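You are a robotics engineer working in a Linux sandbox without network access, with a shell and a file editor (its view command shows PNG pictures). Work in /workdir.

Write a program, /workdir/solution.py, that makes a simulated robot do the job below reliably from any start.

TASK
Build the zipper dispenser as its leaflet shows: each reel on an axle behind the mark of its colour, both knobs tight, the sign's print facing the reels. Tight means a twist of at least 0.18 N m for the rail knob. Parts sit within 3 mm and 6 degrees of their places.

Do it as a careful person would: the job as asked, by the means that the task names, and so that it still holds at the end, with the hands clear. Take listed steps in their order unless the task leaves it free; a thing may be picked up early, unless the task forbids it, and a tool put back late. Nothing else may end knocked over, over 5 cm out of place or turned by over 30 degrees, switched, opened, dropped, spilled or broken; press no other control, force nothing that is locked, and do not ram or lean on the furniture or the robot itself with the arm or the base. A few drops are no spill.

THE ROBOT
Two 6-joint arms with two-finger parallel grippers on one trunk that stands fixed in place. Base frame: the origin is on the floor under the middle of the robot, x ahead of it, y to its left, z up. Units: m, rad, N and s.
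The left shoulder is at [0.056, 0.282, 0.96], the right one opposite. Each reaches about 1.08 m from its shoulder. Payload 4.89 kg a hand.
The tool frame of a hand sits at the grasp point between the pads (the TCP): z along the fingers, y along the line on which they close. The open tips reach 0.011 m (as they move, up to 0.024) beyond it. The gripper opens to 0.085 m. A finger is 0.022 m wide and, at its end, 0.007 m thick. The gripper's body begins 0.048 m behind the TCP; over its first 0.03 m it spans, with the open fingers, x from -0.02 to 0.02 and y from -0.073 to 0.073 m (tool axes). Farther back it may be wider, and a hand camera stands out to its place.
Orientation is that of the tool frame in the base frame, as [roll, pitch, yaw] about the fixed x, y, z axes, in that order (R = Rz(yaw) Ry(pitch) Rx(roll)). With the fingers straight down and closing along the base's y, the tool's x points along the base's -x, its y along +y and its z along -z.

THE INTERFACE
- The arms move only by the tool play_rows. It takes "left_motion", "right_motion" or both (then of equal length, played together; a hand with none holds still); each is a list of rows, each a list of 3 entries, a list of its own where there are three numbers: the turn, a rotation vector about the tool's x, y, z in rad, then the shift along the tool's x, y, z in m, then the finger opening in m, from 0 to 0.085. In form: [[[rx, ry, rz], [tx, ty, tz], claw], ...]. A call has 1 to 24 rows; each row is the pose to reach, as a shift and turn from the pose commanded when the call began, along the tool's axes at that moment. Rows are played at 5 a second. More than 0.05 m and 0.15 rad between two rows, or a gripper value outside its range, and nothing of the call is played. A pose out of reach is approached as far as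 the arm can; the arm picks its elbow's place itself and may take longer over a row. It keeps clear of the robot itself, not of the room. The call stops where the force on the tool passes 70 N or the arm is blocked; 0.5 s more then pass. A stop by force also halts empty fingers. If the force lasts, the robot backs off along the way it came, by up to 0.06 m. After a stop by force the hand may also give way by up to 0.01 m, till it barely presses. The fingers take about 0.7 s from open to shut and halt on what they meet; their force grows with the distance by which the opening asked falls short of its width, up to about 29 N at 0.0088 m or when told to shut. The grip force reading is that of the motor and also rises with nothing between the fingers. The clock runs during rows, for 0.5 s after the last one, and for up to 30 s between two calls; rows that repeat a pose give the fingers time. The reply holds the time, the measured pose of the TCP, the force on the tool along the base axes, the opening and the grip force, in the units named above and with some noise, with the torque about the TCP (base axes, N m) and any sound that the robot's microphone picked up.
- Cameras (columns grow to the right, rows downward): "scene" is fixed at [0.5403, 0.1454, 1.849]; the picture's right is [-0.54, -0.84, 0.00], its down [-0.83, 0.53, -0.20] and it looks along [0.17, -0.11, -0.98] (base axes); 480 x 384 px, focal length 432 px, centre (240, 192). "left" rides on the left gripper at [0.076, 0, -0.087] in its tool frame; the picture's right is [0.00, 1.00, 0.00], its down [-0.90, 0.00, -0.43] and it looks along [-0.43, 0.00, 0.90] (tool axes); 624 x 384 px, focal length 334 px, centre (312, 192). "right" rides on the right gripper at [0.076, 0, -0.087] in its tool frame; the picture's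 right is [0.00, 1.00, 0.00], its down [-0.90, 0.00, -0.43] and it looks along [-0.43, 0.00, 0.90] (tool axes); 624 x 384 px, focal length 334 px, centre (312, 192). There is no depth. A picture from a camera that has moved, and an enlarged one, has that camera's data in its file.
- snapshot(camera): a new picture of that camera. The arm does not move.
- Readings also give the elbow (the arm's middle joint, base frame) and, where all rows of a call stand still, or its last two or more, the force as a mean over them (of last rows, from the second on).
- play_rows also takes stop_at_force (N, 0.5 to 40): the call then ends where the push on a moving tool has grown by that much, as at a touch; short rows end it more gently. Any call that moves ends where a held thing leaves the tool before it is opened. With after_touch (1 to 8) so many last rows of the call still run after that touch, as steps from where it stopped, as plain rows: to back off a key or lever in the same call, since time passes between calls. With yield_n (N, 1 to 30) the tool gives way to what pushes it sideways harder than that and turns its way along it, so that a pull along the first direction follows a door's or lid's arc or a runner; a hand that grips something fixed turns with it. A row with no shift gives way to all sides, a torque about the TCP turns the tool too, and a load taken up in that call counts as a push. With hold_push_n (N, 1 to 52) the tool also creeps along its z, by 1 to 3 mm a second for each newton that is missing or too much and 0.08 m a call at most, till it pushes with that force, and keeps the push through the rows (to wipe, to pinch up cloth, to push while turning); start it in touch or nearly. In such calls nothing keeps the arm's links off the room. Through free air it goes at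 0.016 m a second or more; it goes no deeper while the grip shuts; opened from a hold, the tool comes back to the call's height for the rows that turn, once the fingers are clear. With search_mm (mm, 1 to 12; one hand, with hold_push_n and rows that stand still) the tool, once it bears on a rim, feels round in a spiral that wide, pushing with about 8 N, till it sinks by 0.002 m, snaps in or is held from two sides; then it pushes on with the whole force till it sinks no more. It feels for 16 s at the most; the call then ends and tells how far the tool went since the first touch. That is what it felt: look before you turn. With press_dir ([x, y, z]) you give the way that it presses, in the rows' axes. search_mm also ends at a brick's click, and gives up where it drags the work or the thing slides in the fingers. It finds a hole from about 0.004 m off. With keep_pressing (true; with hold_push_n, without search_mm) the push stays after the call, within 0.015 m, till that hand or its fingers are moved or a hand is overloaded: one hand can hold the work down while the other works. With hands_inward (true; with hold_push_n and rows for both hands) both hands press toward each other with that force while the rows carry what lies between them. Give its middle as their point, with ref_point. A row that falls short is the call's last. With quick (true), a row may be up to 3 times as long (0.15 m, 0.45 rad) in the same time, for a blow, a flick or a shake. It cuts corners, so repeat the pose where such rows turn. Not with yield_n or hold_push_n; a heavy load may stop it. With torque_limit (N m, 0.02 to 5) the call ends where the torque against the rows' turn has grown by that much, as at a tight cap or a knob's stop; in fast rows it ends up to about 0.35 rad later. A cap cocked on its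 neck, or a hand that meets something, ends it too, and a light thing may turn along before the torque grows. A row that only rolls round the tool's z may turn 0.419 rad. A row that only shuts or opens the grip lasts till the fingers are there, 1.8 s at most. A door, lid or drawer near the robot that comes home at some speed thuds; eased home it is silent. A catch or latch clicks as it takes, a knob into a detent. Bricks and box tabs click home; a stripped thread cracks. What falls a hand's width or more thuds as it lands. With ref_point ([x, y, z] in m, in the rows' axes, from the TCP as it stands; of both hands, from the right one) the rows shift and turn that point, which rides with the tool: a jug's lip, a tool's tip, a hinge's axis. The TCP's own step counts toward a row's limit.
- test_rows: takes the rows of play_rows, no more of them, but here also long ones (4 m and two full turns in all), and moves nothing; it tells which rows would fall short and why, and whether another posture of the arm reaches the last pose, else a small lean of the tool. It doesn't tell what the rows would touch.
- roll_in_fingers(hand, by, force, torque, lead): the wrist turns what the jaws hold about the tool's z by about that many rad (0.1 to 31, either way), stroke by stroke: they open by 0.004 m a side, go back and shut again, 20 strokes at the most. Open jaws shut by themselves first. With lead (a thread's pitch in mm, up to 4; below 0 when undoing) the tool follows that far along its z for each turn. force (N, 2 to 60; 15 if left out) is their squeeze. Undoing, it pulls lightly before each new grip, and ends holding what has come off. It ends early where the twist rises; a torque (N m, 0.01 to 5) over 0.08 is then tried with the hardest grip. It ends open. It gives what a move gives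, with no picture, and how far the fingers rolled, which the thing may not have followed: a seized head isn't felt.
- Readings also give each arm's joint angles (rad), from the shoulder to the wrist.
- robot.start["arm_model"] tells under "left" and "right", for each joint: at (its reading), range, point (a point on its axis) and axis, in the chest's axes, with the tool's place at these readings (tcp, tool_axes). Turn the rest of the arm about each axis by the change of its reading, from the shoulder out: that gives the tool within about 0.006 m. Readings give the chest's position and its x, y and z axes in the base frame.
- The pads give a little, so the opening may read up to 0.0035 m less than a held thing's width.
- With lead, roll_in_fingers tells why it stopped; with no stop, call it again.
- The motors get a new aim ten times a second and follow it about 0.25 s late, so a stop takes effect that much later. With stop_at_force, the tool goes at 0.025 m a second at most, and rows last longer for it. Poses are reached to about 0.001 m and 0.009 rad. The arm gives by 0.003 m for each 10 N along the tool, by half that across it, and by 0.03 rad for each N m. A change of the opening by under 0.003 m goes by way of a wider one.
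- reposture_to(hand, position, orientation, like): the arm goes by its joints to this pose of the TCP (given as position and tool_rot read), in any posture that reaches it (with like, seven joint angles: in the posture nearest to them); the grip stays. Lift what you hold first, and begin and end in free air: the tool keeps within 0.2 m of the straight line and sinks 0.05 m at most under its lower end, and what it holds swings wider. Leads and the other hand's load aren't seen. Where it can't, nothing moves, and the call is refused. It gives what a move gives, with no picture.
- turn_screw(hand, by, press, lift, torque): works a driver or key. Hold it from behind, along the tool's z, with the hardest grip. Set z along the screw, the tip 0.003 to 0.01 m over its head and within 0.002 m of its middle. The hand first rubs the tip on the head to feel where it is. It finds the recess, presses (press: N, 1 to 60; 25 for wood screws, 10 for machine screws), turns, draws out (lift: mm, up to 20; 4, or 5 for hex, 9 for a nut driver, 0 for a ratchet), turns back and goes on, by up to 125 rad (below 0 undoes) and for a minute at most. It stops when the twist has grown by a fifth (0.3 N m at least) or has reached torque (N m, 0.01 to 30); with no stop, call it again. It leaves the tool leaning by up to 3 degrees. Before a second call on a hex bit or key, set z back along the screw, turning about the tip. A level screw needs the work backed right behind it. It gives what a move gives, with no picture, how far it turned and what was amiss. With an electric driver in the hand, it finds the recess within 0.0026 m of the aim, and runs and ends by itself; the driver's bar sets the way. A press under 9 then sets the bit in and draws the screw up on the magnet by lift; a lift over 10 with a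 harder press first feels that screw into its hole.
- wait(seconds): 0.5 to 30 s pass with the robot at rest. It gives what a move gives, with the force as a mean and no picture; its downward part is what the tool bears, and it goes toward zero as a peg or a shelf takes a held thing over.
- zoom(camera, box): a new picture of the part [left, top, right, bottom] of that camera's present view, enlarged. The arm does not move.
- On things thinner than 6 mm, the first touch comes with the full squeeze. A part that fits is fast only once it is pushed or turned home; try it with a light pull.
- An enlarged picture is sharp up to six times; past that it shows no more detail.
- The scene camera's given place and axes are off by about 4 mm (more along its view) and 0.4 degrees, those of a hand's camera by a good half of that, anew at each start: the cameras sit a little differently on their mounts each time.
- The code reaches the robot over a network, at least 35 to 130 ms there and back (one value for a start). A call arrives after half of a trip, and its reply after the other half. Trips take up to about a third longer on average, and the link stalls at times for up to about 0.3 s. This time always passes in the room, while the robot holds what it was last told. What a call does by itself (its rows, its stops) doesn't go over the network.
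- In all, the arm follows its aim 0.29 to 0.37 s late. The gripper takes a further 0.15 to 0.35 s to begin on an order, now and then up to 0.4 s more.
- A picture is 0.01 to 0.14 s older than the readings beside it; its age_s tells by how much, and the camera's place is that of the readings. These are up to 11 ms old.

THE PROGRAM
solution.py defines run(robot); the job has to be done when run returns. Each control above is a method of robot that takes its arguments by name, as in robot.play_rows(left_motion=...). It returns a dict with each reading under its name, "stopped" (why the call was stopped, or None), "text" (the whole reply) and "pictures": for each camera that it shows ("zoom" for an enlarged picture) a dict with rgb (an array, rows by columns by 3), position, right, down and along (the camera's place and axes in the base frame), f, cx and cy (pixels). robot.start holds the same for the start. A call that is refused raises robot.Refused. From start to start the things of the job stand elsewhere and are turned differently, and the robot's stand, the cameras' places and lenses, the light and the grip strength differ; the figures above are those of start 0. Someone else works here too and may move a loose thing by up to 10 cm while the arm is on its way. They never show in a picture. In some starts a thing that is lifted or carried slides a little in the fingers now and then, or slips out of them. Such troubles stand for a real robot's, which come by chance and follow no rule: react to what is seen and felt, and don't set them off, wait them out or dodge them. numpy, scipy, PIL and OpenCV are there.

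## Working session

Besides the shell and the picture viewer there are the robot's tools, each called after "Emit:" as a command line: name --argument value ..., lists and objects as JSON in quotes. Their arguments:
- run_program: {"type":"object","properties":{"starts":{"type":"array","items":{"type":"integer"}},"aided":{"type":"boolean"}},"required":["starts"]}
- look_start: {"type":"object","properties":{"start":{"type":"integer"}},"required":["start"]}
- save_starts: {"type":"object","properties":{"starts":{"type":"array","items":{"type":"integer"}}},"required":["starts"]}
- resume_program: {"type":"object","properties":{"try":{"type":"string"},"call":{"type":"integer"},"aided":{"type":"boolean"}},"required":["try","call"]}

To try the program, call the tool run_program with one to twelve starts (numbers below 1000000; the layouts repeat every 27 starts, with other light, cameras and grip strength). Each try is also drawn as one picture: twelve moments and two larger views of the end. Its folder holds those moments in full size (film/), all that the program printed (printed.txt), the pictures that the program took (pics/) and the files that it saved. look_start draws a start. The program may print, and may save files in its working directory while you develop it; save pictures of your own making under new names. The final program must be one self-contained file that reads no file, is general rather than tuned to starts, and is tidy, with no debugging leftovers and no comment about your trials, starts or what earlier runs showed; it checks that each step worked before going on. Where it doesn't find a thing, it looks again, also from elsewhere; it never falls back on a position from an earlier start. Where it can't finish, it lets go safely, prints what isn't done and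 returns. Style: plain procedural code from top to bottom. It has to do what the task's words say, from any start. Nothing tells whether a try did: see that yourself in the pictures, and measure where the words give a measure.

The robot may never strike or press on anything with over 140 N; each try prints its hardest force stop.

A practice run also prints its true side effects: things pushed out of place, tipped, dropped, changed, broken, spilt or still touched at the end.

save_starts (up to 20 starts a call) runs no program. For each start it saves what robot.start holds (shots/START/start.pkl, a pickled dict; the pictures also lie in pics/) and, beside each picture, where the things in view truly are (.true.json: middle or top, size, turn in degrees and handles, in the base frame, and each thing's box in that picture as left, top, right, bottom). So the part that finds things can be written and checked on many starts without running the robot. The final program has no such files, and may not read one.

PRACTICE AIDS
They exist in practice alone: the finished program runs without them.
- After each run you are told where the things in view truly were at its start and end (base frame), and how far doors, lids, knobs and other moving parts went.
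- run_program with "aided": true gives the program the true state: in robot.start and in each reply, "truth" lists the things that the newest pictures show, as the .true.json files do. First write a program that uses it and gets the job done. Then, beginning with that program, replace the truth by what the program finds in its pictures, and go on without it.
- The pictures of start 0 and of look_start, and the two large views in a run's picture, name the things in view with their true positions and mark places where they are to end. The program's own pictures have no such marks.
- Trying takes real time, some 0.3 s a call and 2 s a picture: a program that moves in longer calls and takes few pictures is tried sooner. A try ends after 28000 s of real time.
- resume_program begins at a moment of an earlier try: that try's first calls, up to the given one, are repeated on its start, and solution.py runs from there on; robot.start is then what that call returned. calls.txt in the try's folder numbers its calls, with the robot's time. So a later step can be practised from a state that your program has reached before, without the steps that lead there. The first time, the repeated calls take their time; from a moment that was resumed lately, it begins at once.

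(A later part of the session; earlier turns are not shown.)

View /tmp/m1.png

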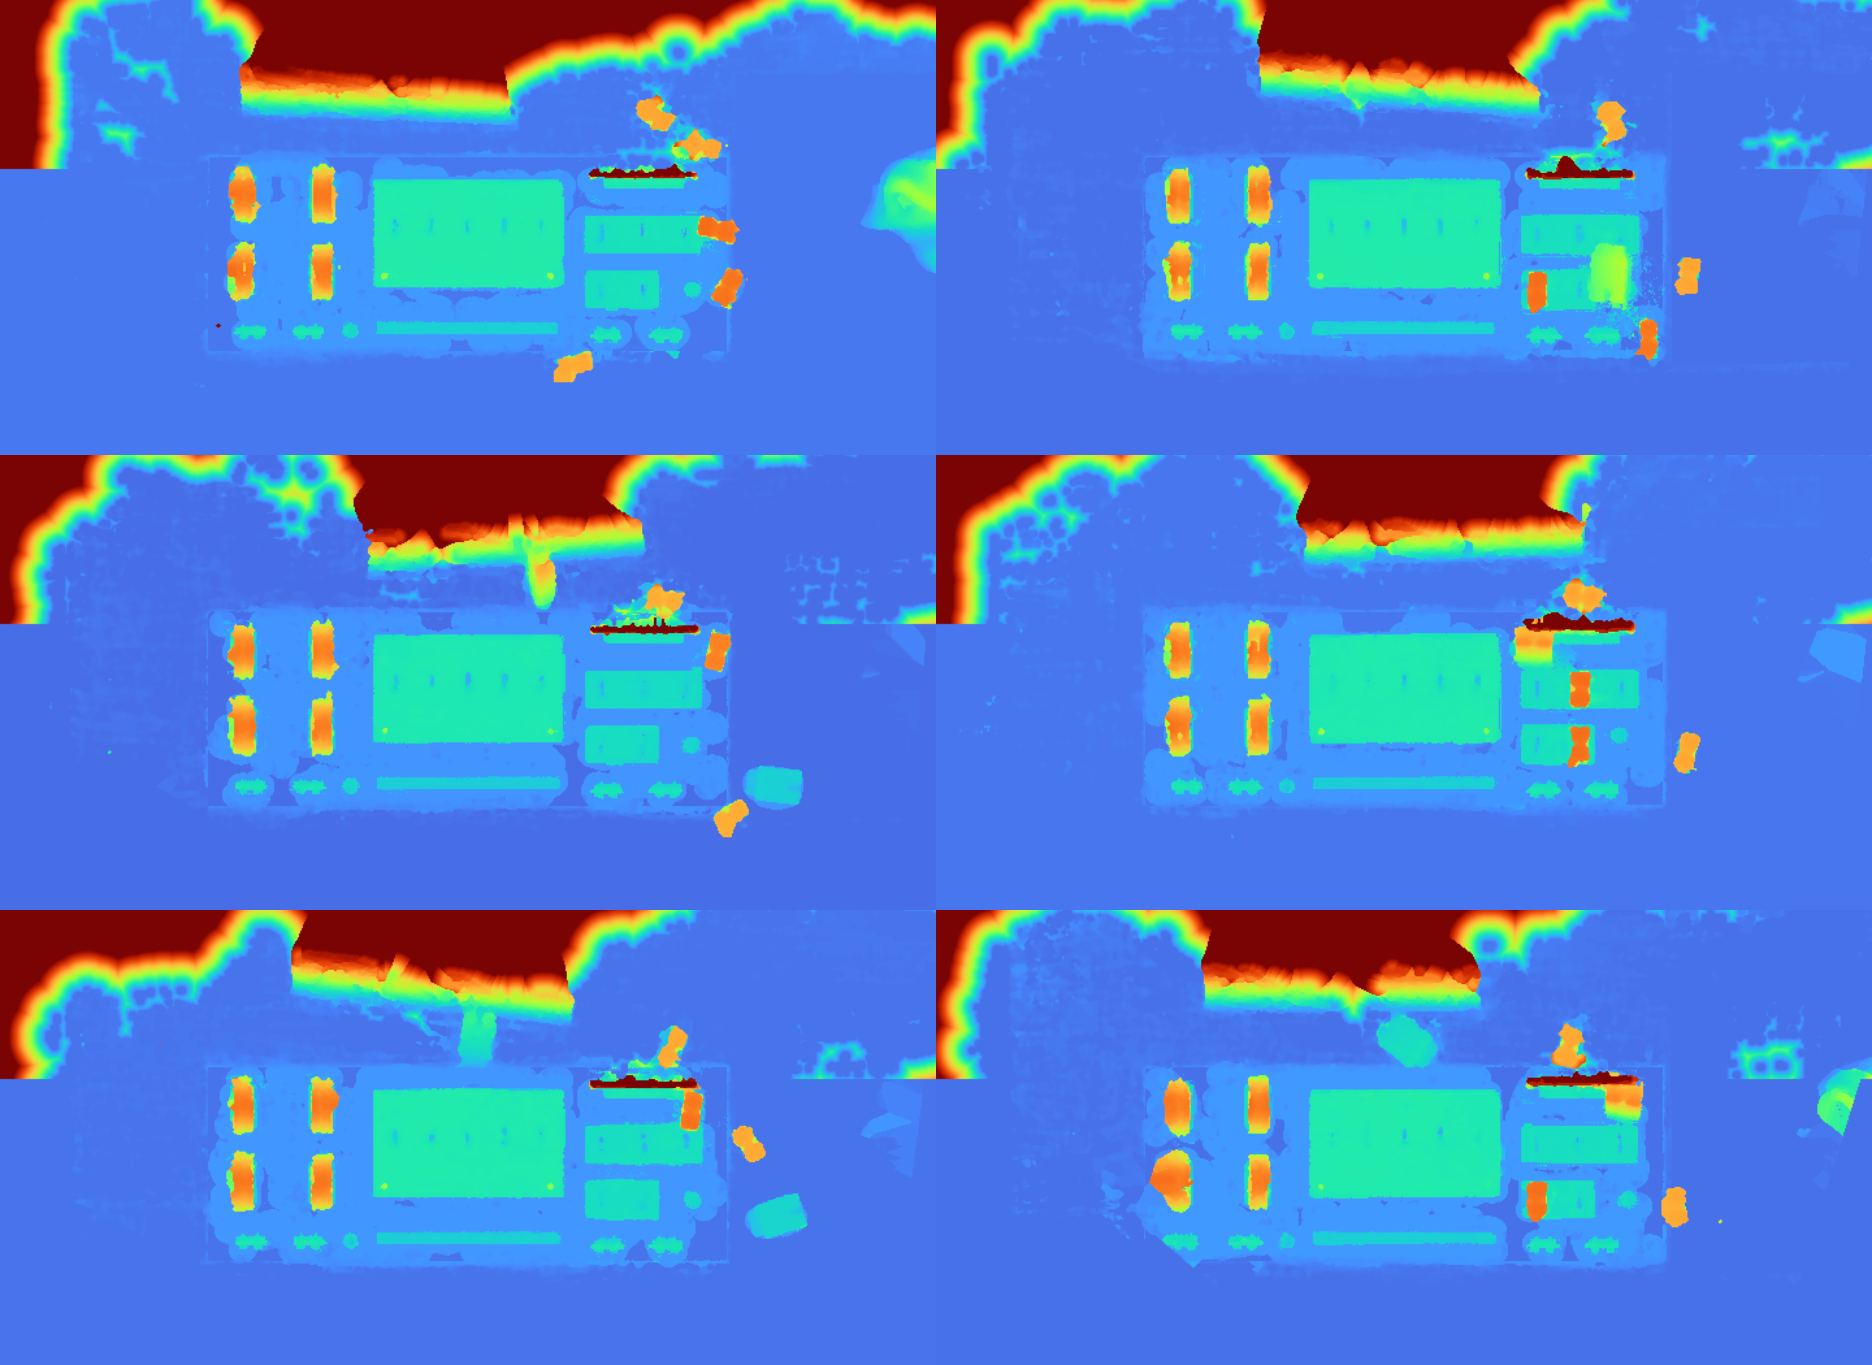

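```bash
cd /workdir; ls; ls src dev runs; cat src/p1_shapes.py
```

```text
dev
mont.py
pics
runs
shots
solution.py
src
start0
tr.py
dev:
cal0.py
cal1.py
cal2.py
cal_0.pkl
cal_1.pkl
cal_10.pkl
cal_4.pkl
cal_5.pkl
cal_6.pkl
cal_7.pkl
cal_8.pkl
cal_9.pkl
e1.py
e2.py
e3.py
lib0.py
lib1.py
map_0.pkl
map_1.pkl
map_10.pkl
map_4.pkl
map_5.pkl
map_6.pkl
map_7.pkl
map_8.pkl
map_9.pkl
off.py
prep.py
st1.py
st_0.pkl
st_1.pkl
st_10.pkl
st_4.pkl
st_5.pkl
st_6.pkl
st_7.pkl
st_8.pkl
st_9.pkl
t1.py
t2.py
t3.py
vt.py

runs:
001_start0
003_start0
004_start0
004_start1
004_start10
004_start4
004_start5
004_start6
004_start7
004_start8
004_start9
005_start0

src:
p1_shapes.py
p2_vision.py
"""Builds the zipper dispenser: uprights, rail, knobs, reels on axles, sign.

The hand cameras are calibrated on the dispenser's base and survey the bench
into a height map.  Parts are found in that map and located by fitting their
edges to close pictures.  Grasps and paths are planned against the map.
Poses are 4 x 4 matrices in the robot's base frame; units are m, rad and N.
"""
import itertools

import cv2
import numpy as np
from scipy import ndimage
from scipy.spatial.transform import Rotation

MM = 0.001
HANDS = ("left", "right")
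EX, EY, EZ = np.eye(3)
STATE = {}


# ---------------------------------------------------------------- geometry

def pose(rot=np.eye(3), at=(0, 0, 0)):
    out = np.eye(4)
    out[:3, :3], out[:3, 3] = rot, at
    return out


def shift(by):
    return pose(at=by)


def turn(vector):
    return pose(Rotation.from_rotvec(vector).as_matrix())


def turn_vector(T):
    return Rotation.from_matrix(T[..., :3, :3]).as_rotvec()


def inv(T):
    return np.linalg.inv(T)


def unit(v):
    v = np.asarray(v, float)
    return v / (np.linalg.norm(v, axis=-1, keepdims=True) + 1e-12)


def place(T, points):
    """Points (n x 3) as seen outside the frame or stack of frames T."""
    return np.asarray(points) @ np.swapaxes(T[..., :3, :3], -1, -2) + T[..., None, :3, 3]


def spot(T, point):
    return T[..., :3, :3] @ np.asarray(point, float) + T[..., :3, 3]


def frame(z, x, at=(0, 0, 0)):
    """The frame with this z axis whose x axis lies nearest to x."""
    z = unit(z)
    y = unit(np.cross(z, np.asarray(x, float) + [1e-6, 2e-6, 3e-6]))
    return pose(np.c_[np.cross(y, z), y, z], at)


def nudged(T, step, about):
    """T shifted by step[:3] and turned by step[3:] about a point."""
    return shift(about + step[:3]) @ turn(step[3:]) @ shift(-about) @ T


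def distance(A, B):
    return np.linalg.norm(A[..., :3, 3] - B[..., :3, 3], axis=-1)


def angle(A, B):
    trace = (A[..., :3, :3] * B[..., :3, :3]).sum((-1, -2))
    return np.arccos(np.clip((trace - 1) / 2, -1, 1))


# ------------------------------------------------------------------ solids
# A solid is (pose, half sizes, is it a cylinder round its z).

def box(x, y, z):
    """A box from three ranges in mm."""
    span = np.sort(np.array([x, y, z], float), axis=1) * MM
    return shift(span.mean(1)), (span[:, 1] - span[:, 0]) / 2, False


def cylinder(radius, z, x=0, y=0):
    middle = np.array([x, y, (z[0] + z[1]) / 2]) * MM
    return shift(middle), np.array([radius, radius, abs(z[1] - z[0]) / 2]) * MM, True


def link(a, b, half_width, radius):
    """A gripper link between two joints given as (y, z) in mm."""
    a, b = np.array([0, *a]) * MM, np.array([0, *b]) * MM
    half = [half_width * MM, radius * MM, np.linalg.norm(b - a) / 2 + 0.8 * radius * MM]
    return frame(b - a, EX, (a + b) / 2), np.array(half), False


def moved(T, solids):
    return [(T @ at, half, is_round) for at, half, is_round in solids]


def first_hit(solids, starts, ends, grow=0.0):
    """How far along each line (0 to 1) it first meets a solid; inf if never."""
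    first = np.full(len(starts), np.inf)
    for at, half, is_round in solids:
        p = (starts - at[:3, 3]) @ at[:3, :3]
        d = (ends - starts) @ at[:3, :3] + 1e-12
        half = half + grow
        planes = np.stack([(-half - p) / d, (half - p) / d])
        enter, leave = planes.min(0).max(1), planes.max(0).min(1)
        if is_round:
            a, b = (d[:, :2] ** 2).sum(1), (p[:, :2] * d[:, :2]).sum(1)
            root = b * b - a * ((p[:, :2] ** 2).sum(1) - half[0] ** 2)
            reach = np.sqrt(np.maximum(root, 0))
            enter = np.where(root > 0, np.maximum(enter, (-b - reach) / a), np.inf)
            leave = np.minimum(leave, (-b + reach) / a)
        hit = (enter < leave) & (leave > 0) & (enter < 1)
        first = np.where(hit, np.minimum(first, np.maximum(enter, 0)), first)
    return first


def gap_to(solids, points):
    """The distance of points from the nearest solid, below 0 inside."""
    gap = np.full(points.shape[:-1], np.inf)
    for at, half, is_round in solids:
        p = np.abs((points - at[:3, 3]) @ at[:3, :3])
        if is_round:
            p = np.stack([np.hypot(p[..., 0], p[..., 1]) - half[0], p[..., 2] - half[2]], -1)
        else:
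            p = p - half
        gap = np.minimum(gap, np.linalg.norm(np.maximum(p, 0), axis=-1) + np.minimum(p.max(-1), 0))
    return gap


def skin(solids, spacing):
    """Points spread over the surfaces of solids."""
    found = []
    for at, half, is_round in solids:
        axes = [np.linspace(-1, 1, int(np.ceil(2 * h / spacing)) + 1) for h in half]
        p = np.stack(np.meshgrid(*axes), -1).reshape(-1, 3)
        p = p[np.abs(p).max(1) > 0.999]
        if is_round:
            p[:, :2] = unit(p[:, :2]) * np.abs(p[:, :2]).max(1, keepdims=True)
        found.append(place(at, p * half))
    return np.vstack(found)


# ------------------------------------------------------------------- parts
# An edge sample is a row: point, direction, the two face normals, rounding.

def edge(a, b, normal1, normal2, rounding=0.0, spacing=3.0):
    """Samples along a straight edge (mm), mirrored in x and y."""
    a, b = np.array(a, float), np.array(b, float)
    count = max(1, round(np.linalg.norm(b - a) / spacing))
    rows = []
    for t in (np.arange(count) + 0.5) / count:
        point = a + t * (b - a) - rounding * (normal1 + normal2)
        for sx, sy in itertools.product((1, -1), repeat=2):
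            flip = np.array([sx, sy, 1])
            rows.append(np.r_[point * flip * MM, unit(b - a) * flip,
                              normal1 * flip, normal2 * flip, rounding * MM])
    return np.array(rows)


def offset(edges, by):
    return edges + np.r_[np.array(by) * MM, np.zeros(10)]


def outline(half_x, half_y, spacing):
    """A rectangle drawn on a face that looks up."""
    return np.vstack([edge((half_x, 0, 0), (half_x, half_y - 1, 0), EZ, EZ, 0, spacing),
                      edge((0, half_y, 0), (half_x - 1, half_y, 0), EZ, EZ, 0, spacing)])


def circle(radius, z, facing, count, rounding=None):
    """A circle drawn on an end face or, with a rounding, that face's rim."""
    rows = []
    for a in np.arange(count) * 2 * np.pi / count:
        out, face = np.array([np.cos(a), np.sin(a), 0]), facing * EZ
        side, r = (face, 0) if rounding is None else (out, rounding)
        point = radius * out + z * EZ - r * (side + face)
        rows.append(np.r_[point * MM, np.cross(EZ, out), side, face, r * MM])
    return np.array(rows)


def flanks(radius, z, count):
    """The two lines that bound a cylinder, wherever it is seen from."""
    return np.array([np.r_[0, 0, h * MM, side * EZ, np.zeros(6), radius * MM]
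                     for h in np.linspace(*z, count) for side in (1, -1)])


def block(x, y, z, rounding, spacing):
    """The twelve edges of a box that is centred in x and y."""
    rows = [edge((x, y, z[0] + 1), (x, y, z[1] - 1), EX, EY, rounding, spacing)]
    for h, face in zip(z, (-EZ, EZ)):
        rows.append(edge((0, y, h), (x - 1, y, h), EY, face, rounding, spacing))
        rows.append(edge((x, 0, h), (x, y - 1, h), EX, face, rounding, spacing))
    return np.vstack(rows)


# Places on the base (mm): x toward the sign, y to the left, z = 0 on its top.
MORTISES = [(11, y, 0) for y in (112, 56, 0, -56, -112)]
MARKS = [(-42, y, 0) for y in (84, 28, -28, -84)]
STUDS = [(-67, 128, 0), (-67, -128, 0)]
SIGN_SLOT = (67, 0, 0)
BASE_HEIGHT, STUD_HEIGHT, RAIL_HEIGHT, AXLE_HEIGHT = 22, 25, 14, 50

HALF_TURNS = [np.eye(4), turn(np.pi * EZ)]
END_FOR_END = [np.eye(4), turn(np.pi * EX)]
MODELS = {
    "base": {
        "solids": [box((-81, 81), (-145, 145), (-BASE_HEIGHT, 0))]
        + [cylinder(3, (0, STUD_HEIGHT), x, y) for x, y, _ in STUDS],
        "edges": np.vstack([outline(80.9, 144.9, 9), offset(outline(2.9, 80.5, 9), SIGN_SLOT)]
                           + [offset(outline(18.4, 7.4, 3.5), at) for at in MORTISES]
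                           + [offset(outline(8.1, 15.1, 3.5), at) for at in MARKS]),
        "same": [np.eye(4)], "round": False},
    "upright": {
        "solids": [box((-25, 25), (-12, 12), (0, 44)), box((-18, 18), (-7, 7), (-16, 2)),
                   box((6.5, 25), (-12, 12), (42, 66)), box((-25, -6.5), (-12, 12), (42, 66)),
                   box((-8, 8), (-1.5, 1.5), (42, 66))],
        "edges": np.vstack([edge(*line, 0.8) for line in (
            ((25, 12, 1), (25, 12, 65), EX, EY), ((7.5, 12, 66), (24, 12, 66), EY, EZ),
            ((25, 0, 66), (25, 11, 66), EX, EZ), ((0, 12, 0), (24, 12, 0), EY, -EZ),
            ((25, 0, 0), (25, 11, 0), EX, -EZ), ((6.5, 12, 45), (6.5, 12, 65), -EX, EY),
            ((0, 12, 44), (5.5, 12, 44), EY, EZ), ((6.5, 2.5, 66), (6.5, 11, 66), -EX, EZ),
            ((0, 1.5, 66), (5.5, 1.5, 66), EY, EZ), ((18, 7, -15), (18, 7, -1), EX, EY),
            ((0, 7, -16), (17, 7, -16), EY, -EZ), ((18, 0, -16), (18, 6, -16), EX, -EZ))]),
        "same": HALF_TURNS, "round": False},
    "rail": {
        "solids": [box((-8, 8), (-118, 118), (6, 14)), box((-8, 8), (116, 140), (0, 14)),
                   box((-8, 8), (-140, -116), (0, 14))],
        "edges": np.vstack([edge((8, 0, 14), (8, 115, 14), EX, EZ, 0.5, 8),
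                            edge((8, 0, 6), (8, 115, 6), EX, -EZ, 0.5, 8)]
                           + [offset(part, (0, y, 0)) for y in (128, -128) for part in (
                               block(8, 12, (0, 14), 0.5, 3.5),
                               circle(4, 14, 1, 16), circle(4, 0, -1, 16))]),
        "same": HALF_TURNS, "round": False},
    "knob": {
        "solids": [cylinder(12.2, (0, 20))],
        "edges": np.vstack([circle(12.7, 20, 1, 40, 1.5), circle(12.7, 0, -1, 40, 1.5),
                            flanks(12.7, (3, 17), 7)]),
        "same": [np.eye(4)], "round": True},
    "axle": {
        "solids": [cylinder(5.6, (-24, 24))],
        "edges": np.vstack([circle(6, 24.5, 1, 20, 2), circle(6, -24.5, -1, 20, 2),
                            flanks(6, (-21, 21), 20)]),
        "same": END_FOR_END, "round": True},
    "reel": {
        "solids": [cylinder(42, (-13, 13))],
        "edges": np.vstack([ring for side in (1, -1) for ring in (
            circle(42, 13 * side, side, 72, 0.3), circle(24, 13 * side, side, 48),
            circle(12, 13 * side, side, 24))]),
        "same": END_FOR_END, "round": True},
    "sign": {
        "solids": [box((-2.5, 2.5), (-80, 80), (0, 150))],
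        "edges": block(2.5, 80, (0, 150), 0.2, 5),
        "same": HALF_TURNS, "round": False},
}


def solids_of(part):
    return moved(part["pose"], MODELS[part["kind"]]["solids"])


def middle_of(part):
    return spot(part["pose"], MODELS[part["kind"]]["solids"][0][0][:3, 3])


def on_base(at, up=0):
    """The pose of a place on the base that is given in mm."""
    return STATE["base"]["pose"] @ shift((np.array(at) + up * EZ) * MM)


# ------------------------------------------------------------ hand and arm

CAMERA = pose(np.c_[EY, [-0.9033, 0, -0.4291], [-0.4291, 0, 0.9033]], (0.076, 0, -0.087))
UPPER_ARM, FOREARM, SIDE_STEP, WRIST, HAND = 0.425, 0.392, 0.134, 0.1, 0.242
SHOULDER = np.array([0.06, -0.42, 0.96])
JOINT_RANGE = np.array([[-1.5, 1.5], [-1.5, 1.8], [0.3, 2.7],
                        [-1.0, 4.6], [0.35, 2.8], [-2.97, 2.97]])
MIRROR = {"right": np.eye(4), "left": np.diag([1.0, -1, 1, 1])}
WIDEST = 0.085


def tip_reach(opening):
    """How far the finger tips reach beyond the TCP."""
    return np.sqrt(0.0571 ** 2 - (0.0376 - (WIDEST - opening) / 2) ** 2) - 0.032


def finger_solids(opening):
    w, t = opening / 2 / MM, tip_reach(opening) / MM
    corner = [np.interp(w, (0, 13, 25, 43), v) for v in ((55, 59, 63, 63), (-62, -68, -74, -85))]
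    solids = []
    for s in (1, -1):
        inner, outer = (s * (w + 7.5), t - 44), (s * (w + 26), t - 50)
        middle = (s * (0.6 * (w + 7.5) + 5.2), 0.6 * (t - 44) - 31)
        solids += [box((-11, 11), (s * w, s * (w + 7)), (t - 38, t)),
                   box((-8, 8), (s * (w + 6), s * (w + 13)), (t - 40, t - 6)),
                   link(inner, outer, 14, 6.5), link(outer, (s * corner[0], corner[1]), 14, 6.5),
                   link(inner, middle, 14, 6), link(middle, (s * 13, -77), 19.5, 6)]
    return solids


def hand_solids(opening):
    housing = (CAMERA @ shift((0, 0, -0.013)), np.full(3, 0.014), False)
    return finger_solids(opening) + [
        box((-15, 15), (-26, 26), (-70, -47)), box((-15, 15), (-43, 43), (-102, -64)),
        cylinder(39, (-200, -99)), box((-56, -30), (-17, 17), (-120, -80)),
        box((36, 72), (-8, 8), (-126, -100)), housing]


def arm_joints(hand, T):
    """Joint angles (elbow up) for tool poses, and whether the arm has them."""
    T = MIRROR[hand] @ T @ MIRROR[hand]
    x, z = T[..., :3, 0], T[..., :3, 2]
    p = T[..., :3, 3] - HAND * z - SHOULDER
    swing = np.arctan2(p[..., 1], p[..., 0]) - np.arcsin(
        np.clip(SIDE_STEP / np.hypot(p[..., 0], p[..., 1]), -1, 1))
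    out = np.stack([np.cos(swing), np.sin(swing), 0 * swing], -1)
    across = np.cross(EZ, out)
    axis = unit(np.cross(z, across))
    wrist = p - WRIST * axis
    r, h = (wrist * out).sum(-1), wrist[..., 2]
    elbow = np.arccos(np.clip(
        (r * r + h * h - UPPER_ARM ** 2 - FOREARM ** 2) / (2 * UPPER_ARM * FOREARM), -1, 1))
    lean = np.arctan2(r, h) - np.arctan2(FOREARM * np.sin(elbow), UPPER_ARM + FOREARM * np.cos(elbow))
    q = np.stack([swing, lean, elbow,
                  lean + elbow + np.arctan2(axis[..., 2], (axis * out).sum(-1)),
                  np.arccos(np.clip((z * across).sum(-1), -1, 1)),
                  np.arctan2((np.cross(x, axis) * z).sum(-1), -(axis * x).sum(-1))], -1)
    return q, np.all((q > JOINT_RANGE[:, 0]) & (q < JOINT_RANGE[:, 1]), -1)


def arm_shape(hand, q):
    """Tool poses for joint angles, and points along the arm's middle line."""
    swing, lean, elbow, bend, tilt, roll = (q[..., i, None] for i in range(6))
    out = np.cos(swing) * EX + np.sin(swing) * EY
    across = np.cross(EZ, out)
    at_elbow = SHOULDER + UPPER_ARM * (np.sin(lean) * out + np.cos(lean) * EZ)
    at_wrist = at_elbow + FOREARM * (np.sin(lean + elbow) * out + np.cos(lean + elbow) * EZ)
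    axis = np.cos(bend - lean - elbow) * out + np.sin(bend - lean - elbow) * EZ
    z = np.sin(tilt) * np.cross(across, axis) + np.cos(tilt) * across
    x = -np.cos(roll) * axis - np.sin(roll) * np.cross(z, axis)
    knee = at_wrist + SIDE_STEP * across
    root = knee + WRIST * axis
    T = np.zeros(q.shape[:-1] + (4, 4))
    T[..., :3, :], T[..., 3, 3] = np.stack([x, np.cross(z, x), z, root + HAND * z], -1), 1
    points = [at_elbow + t * (at_wrist - at_elbow) for t in (0, 0.25, 0.5, 0.75, 1)]
    points += [at_elbow + SIDE_STEP * across, (at_wrist + knee) / 2, knee - 0.02 * axis,
               (knee + root) / 2, root - 0.02 * z, root + 0.04 * z]
    return MIRROR[hand] @ T @ MIRROR[hand], np.stack(points, -2) @ MIRROR[hand][:3, :3]
```

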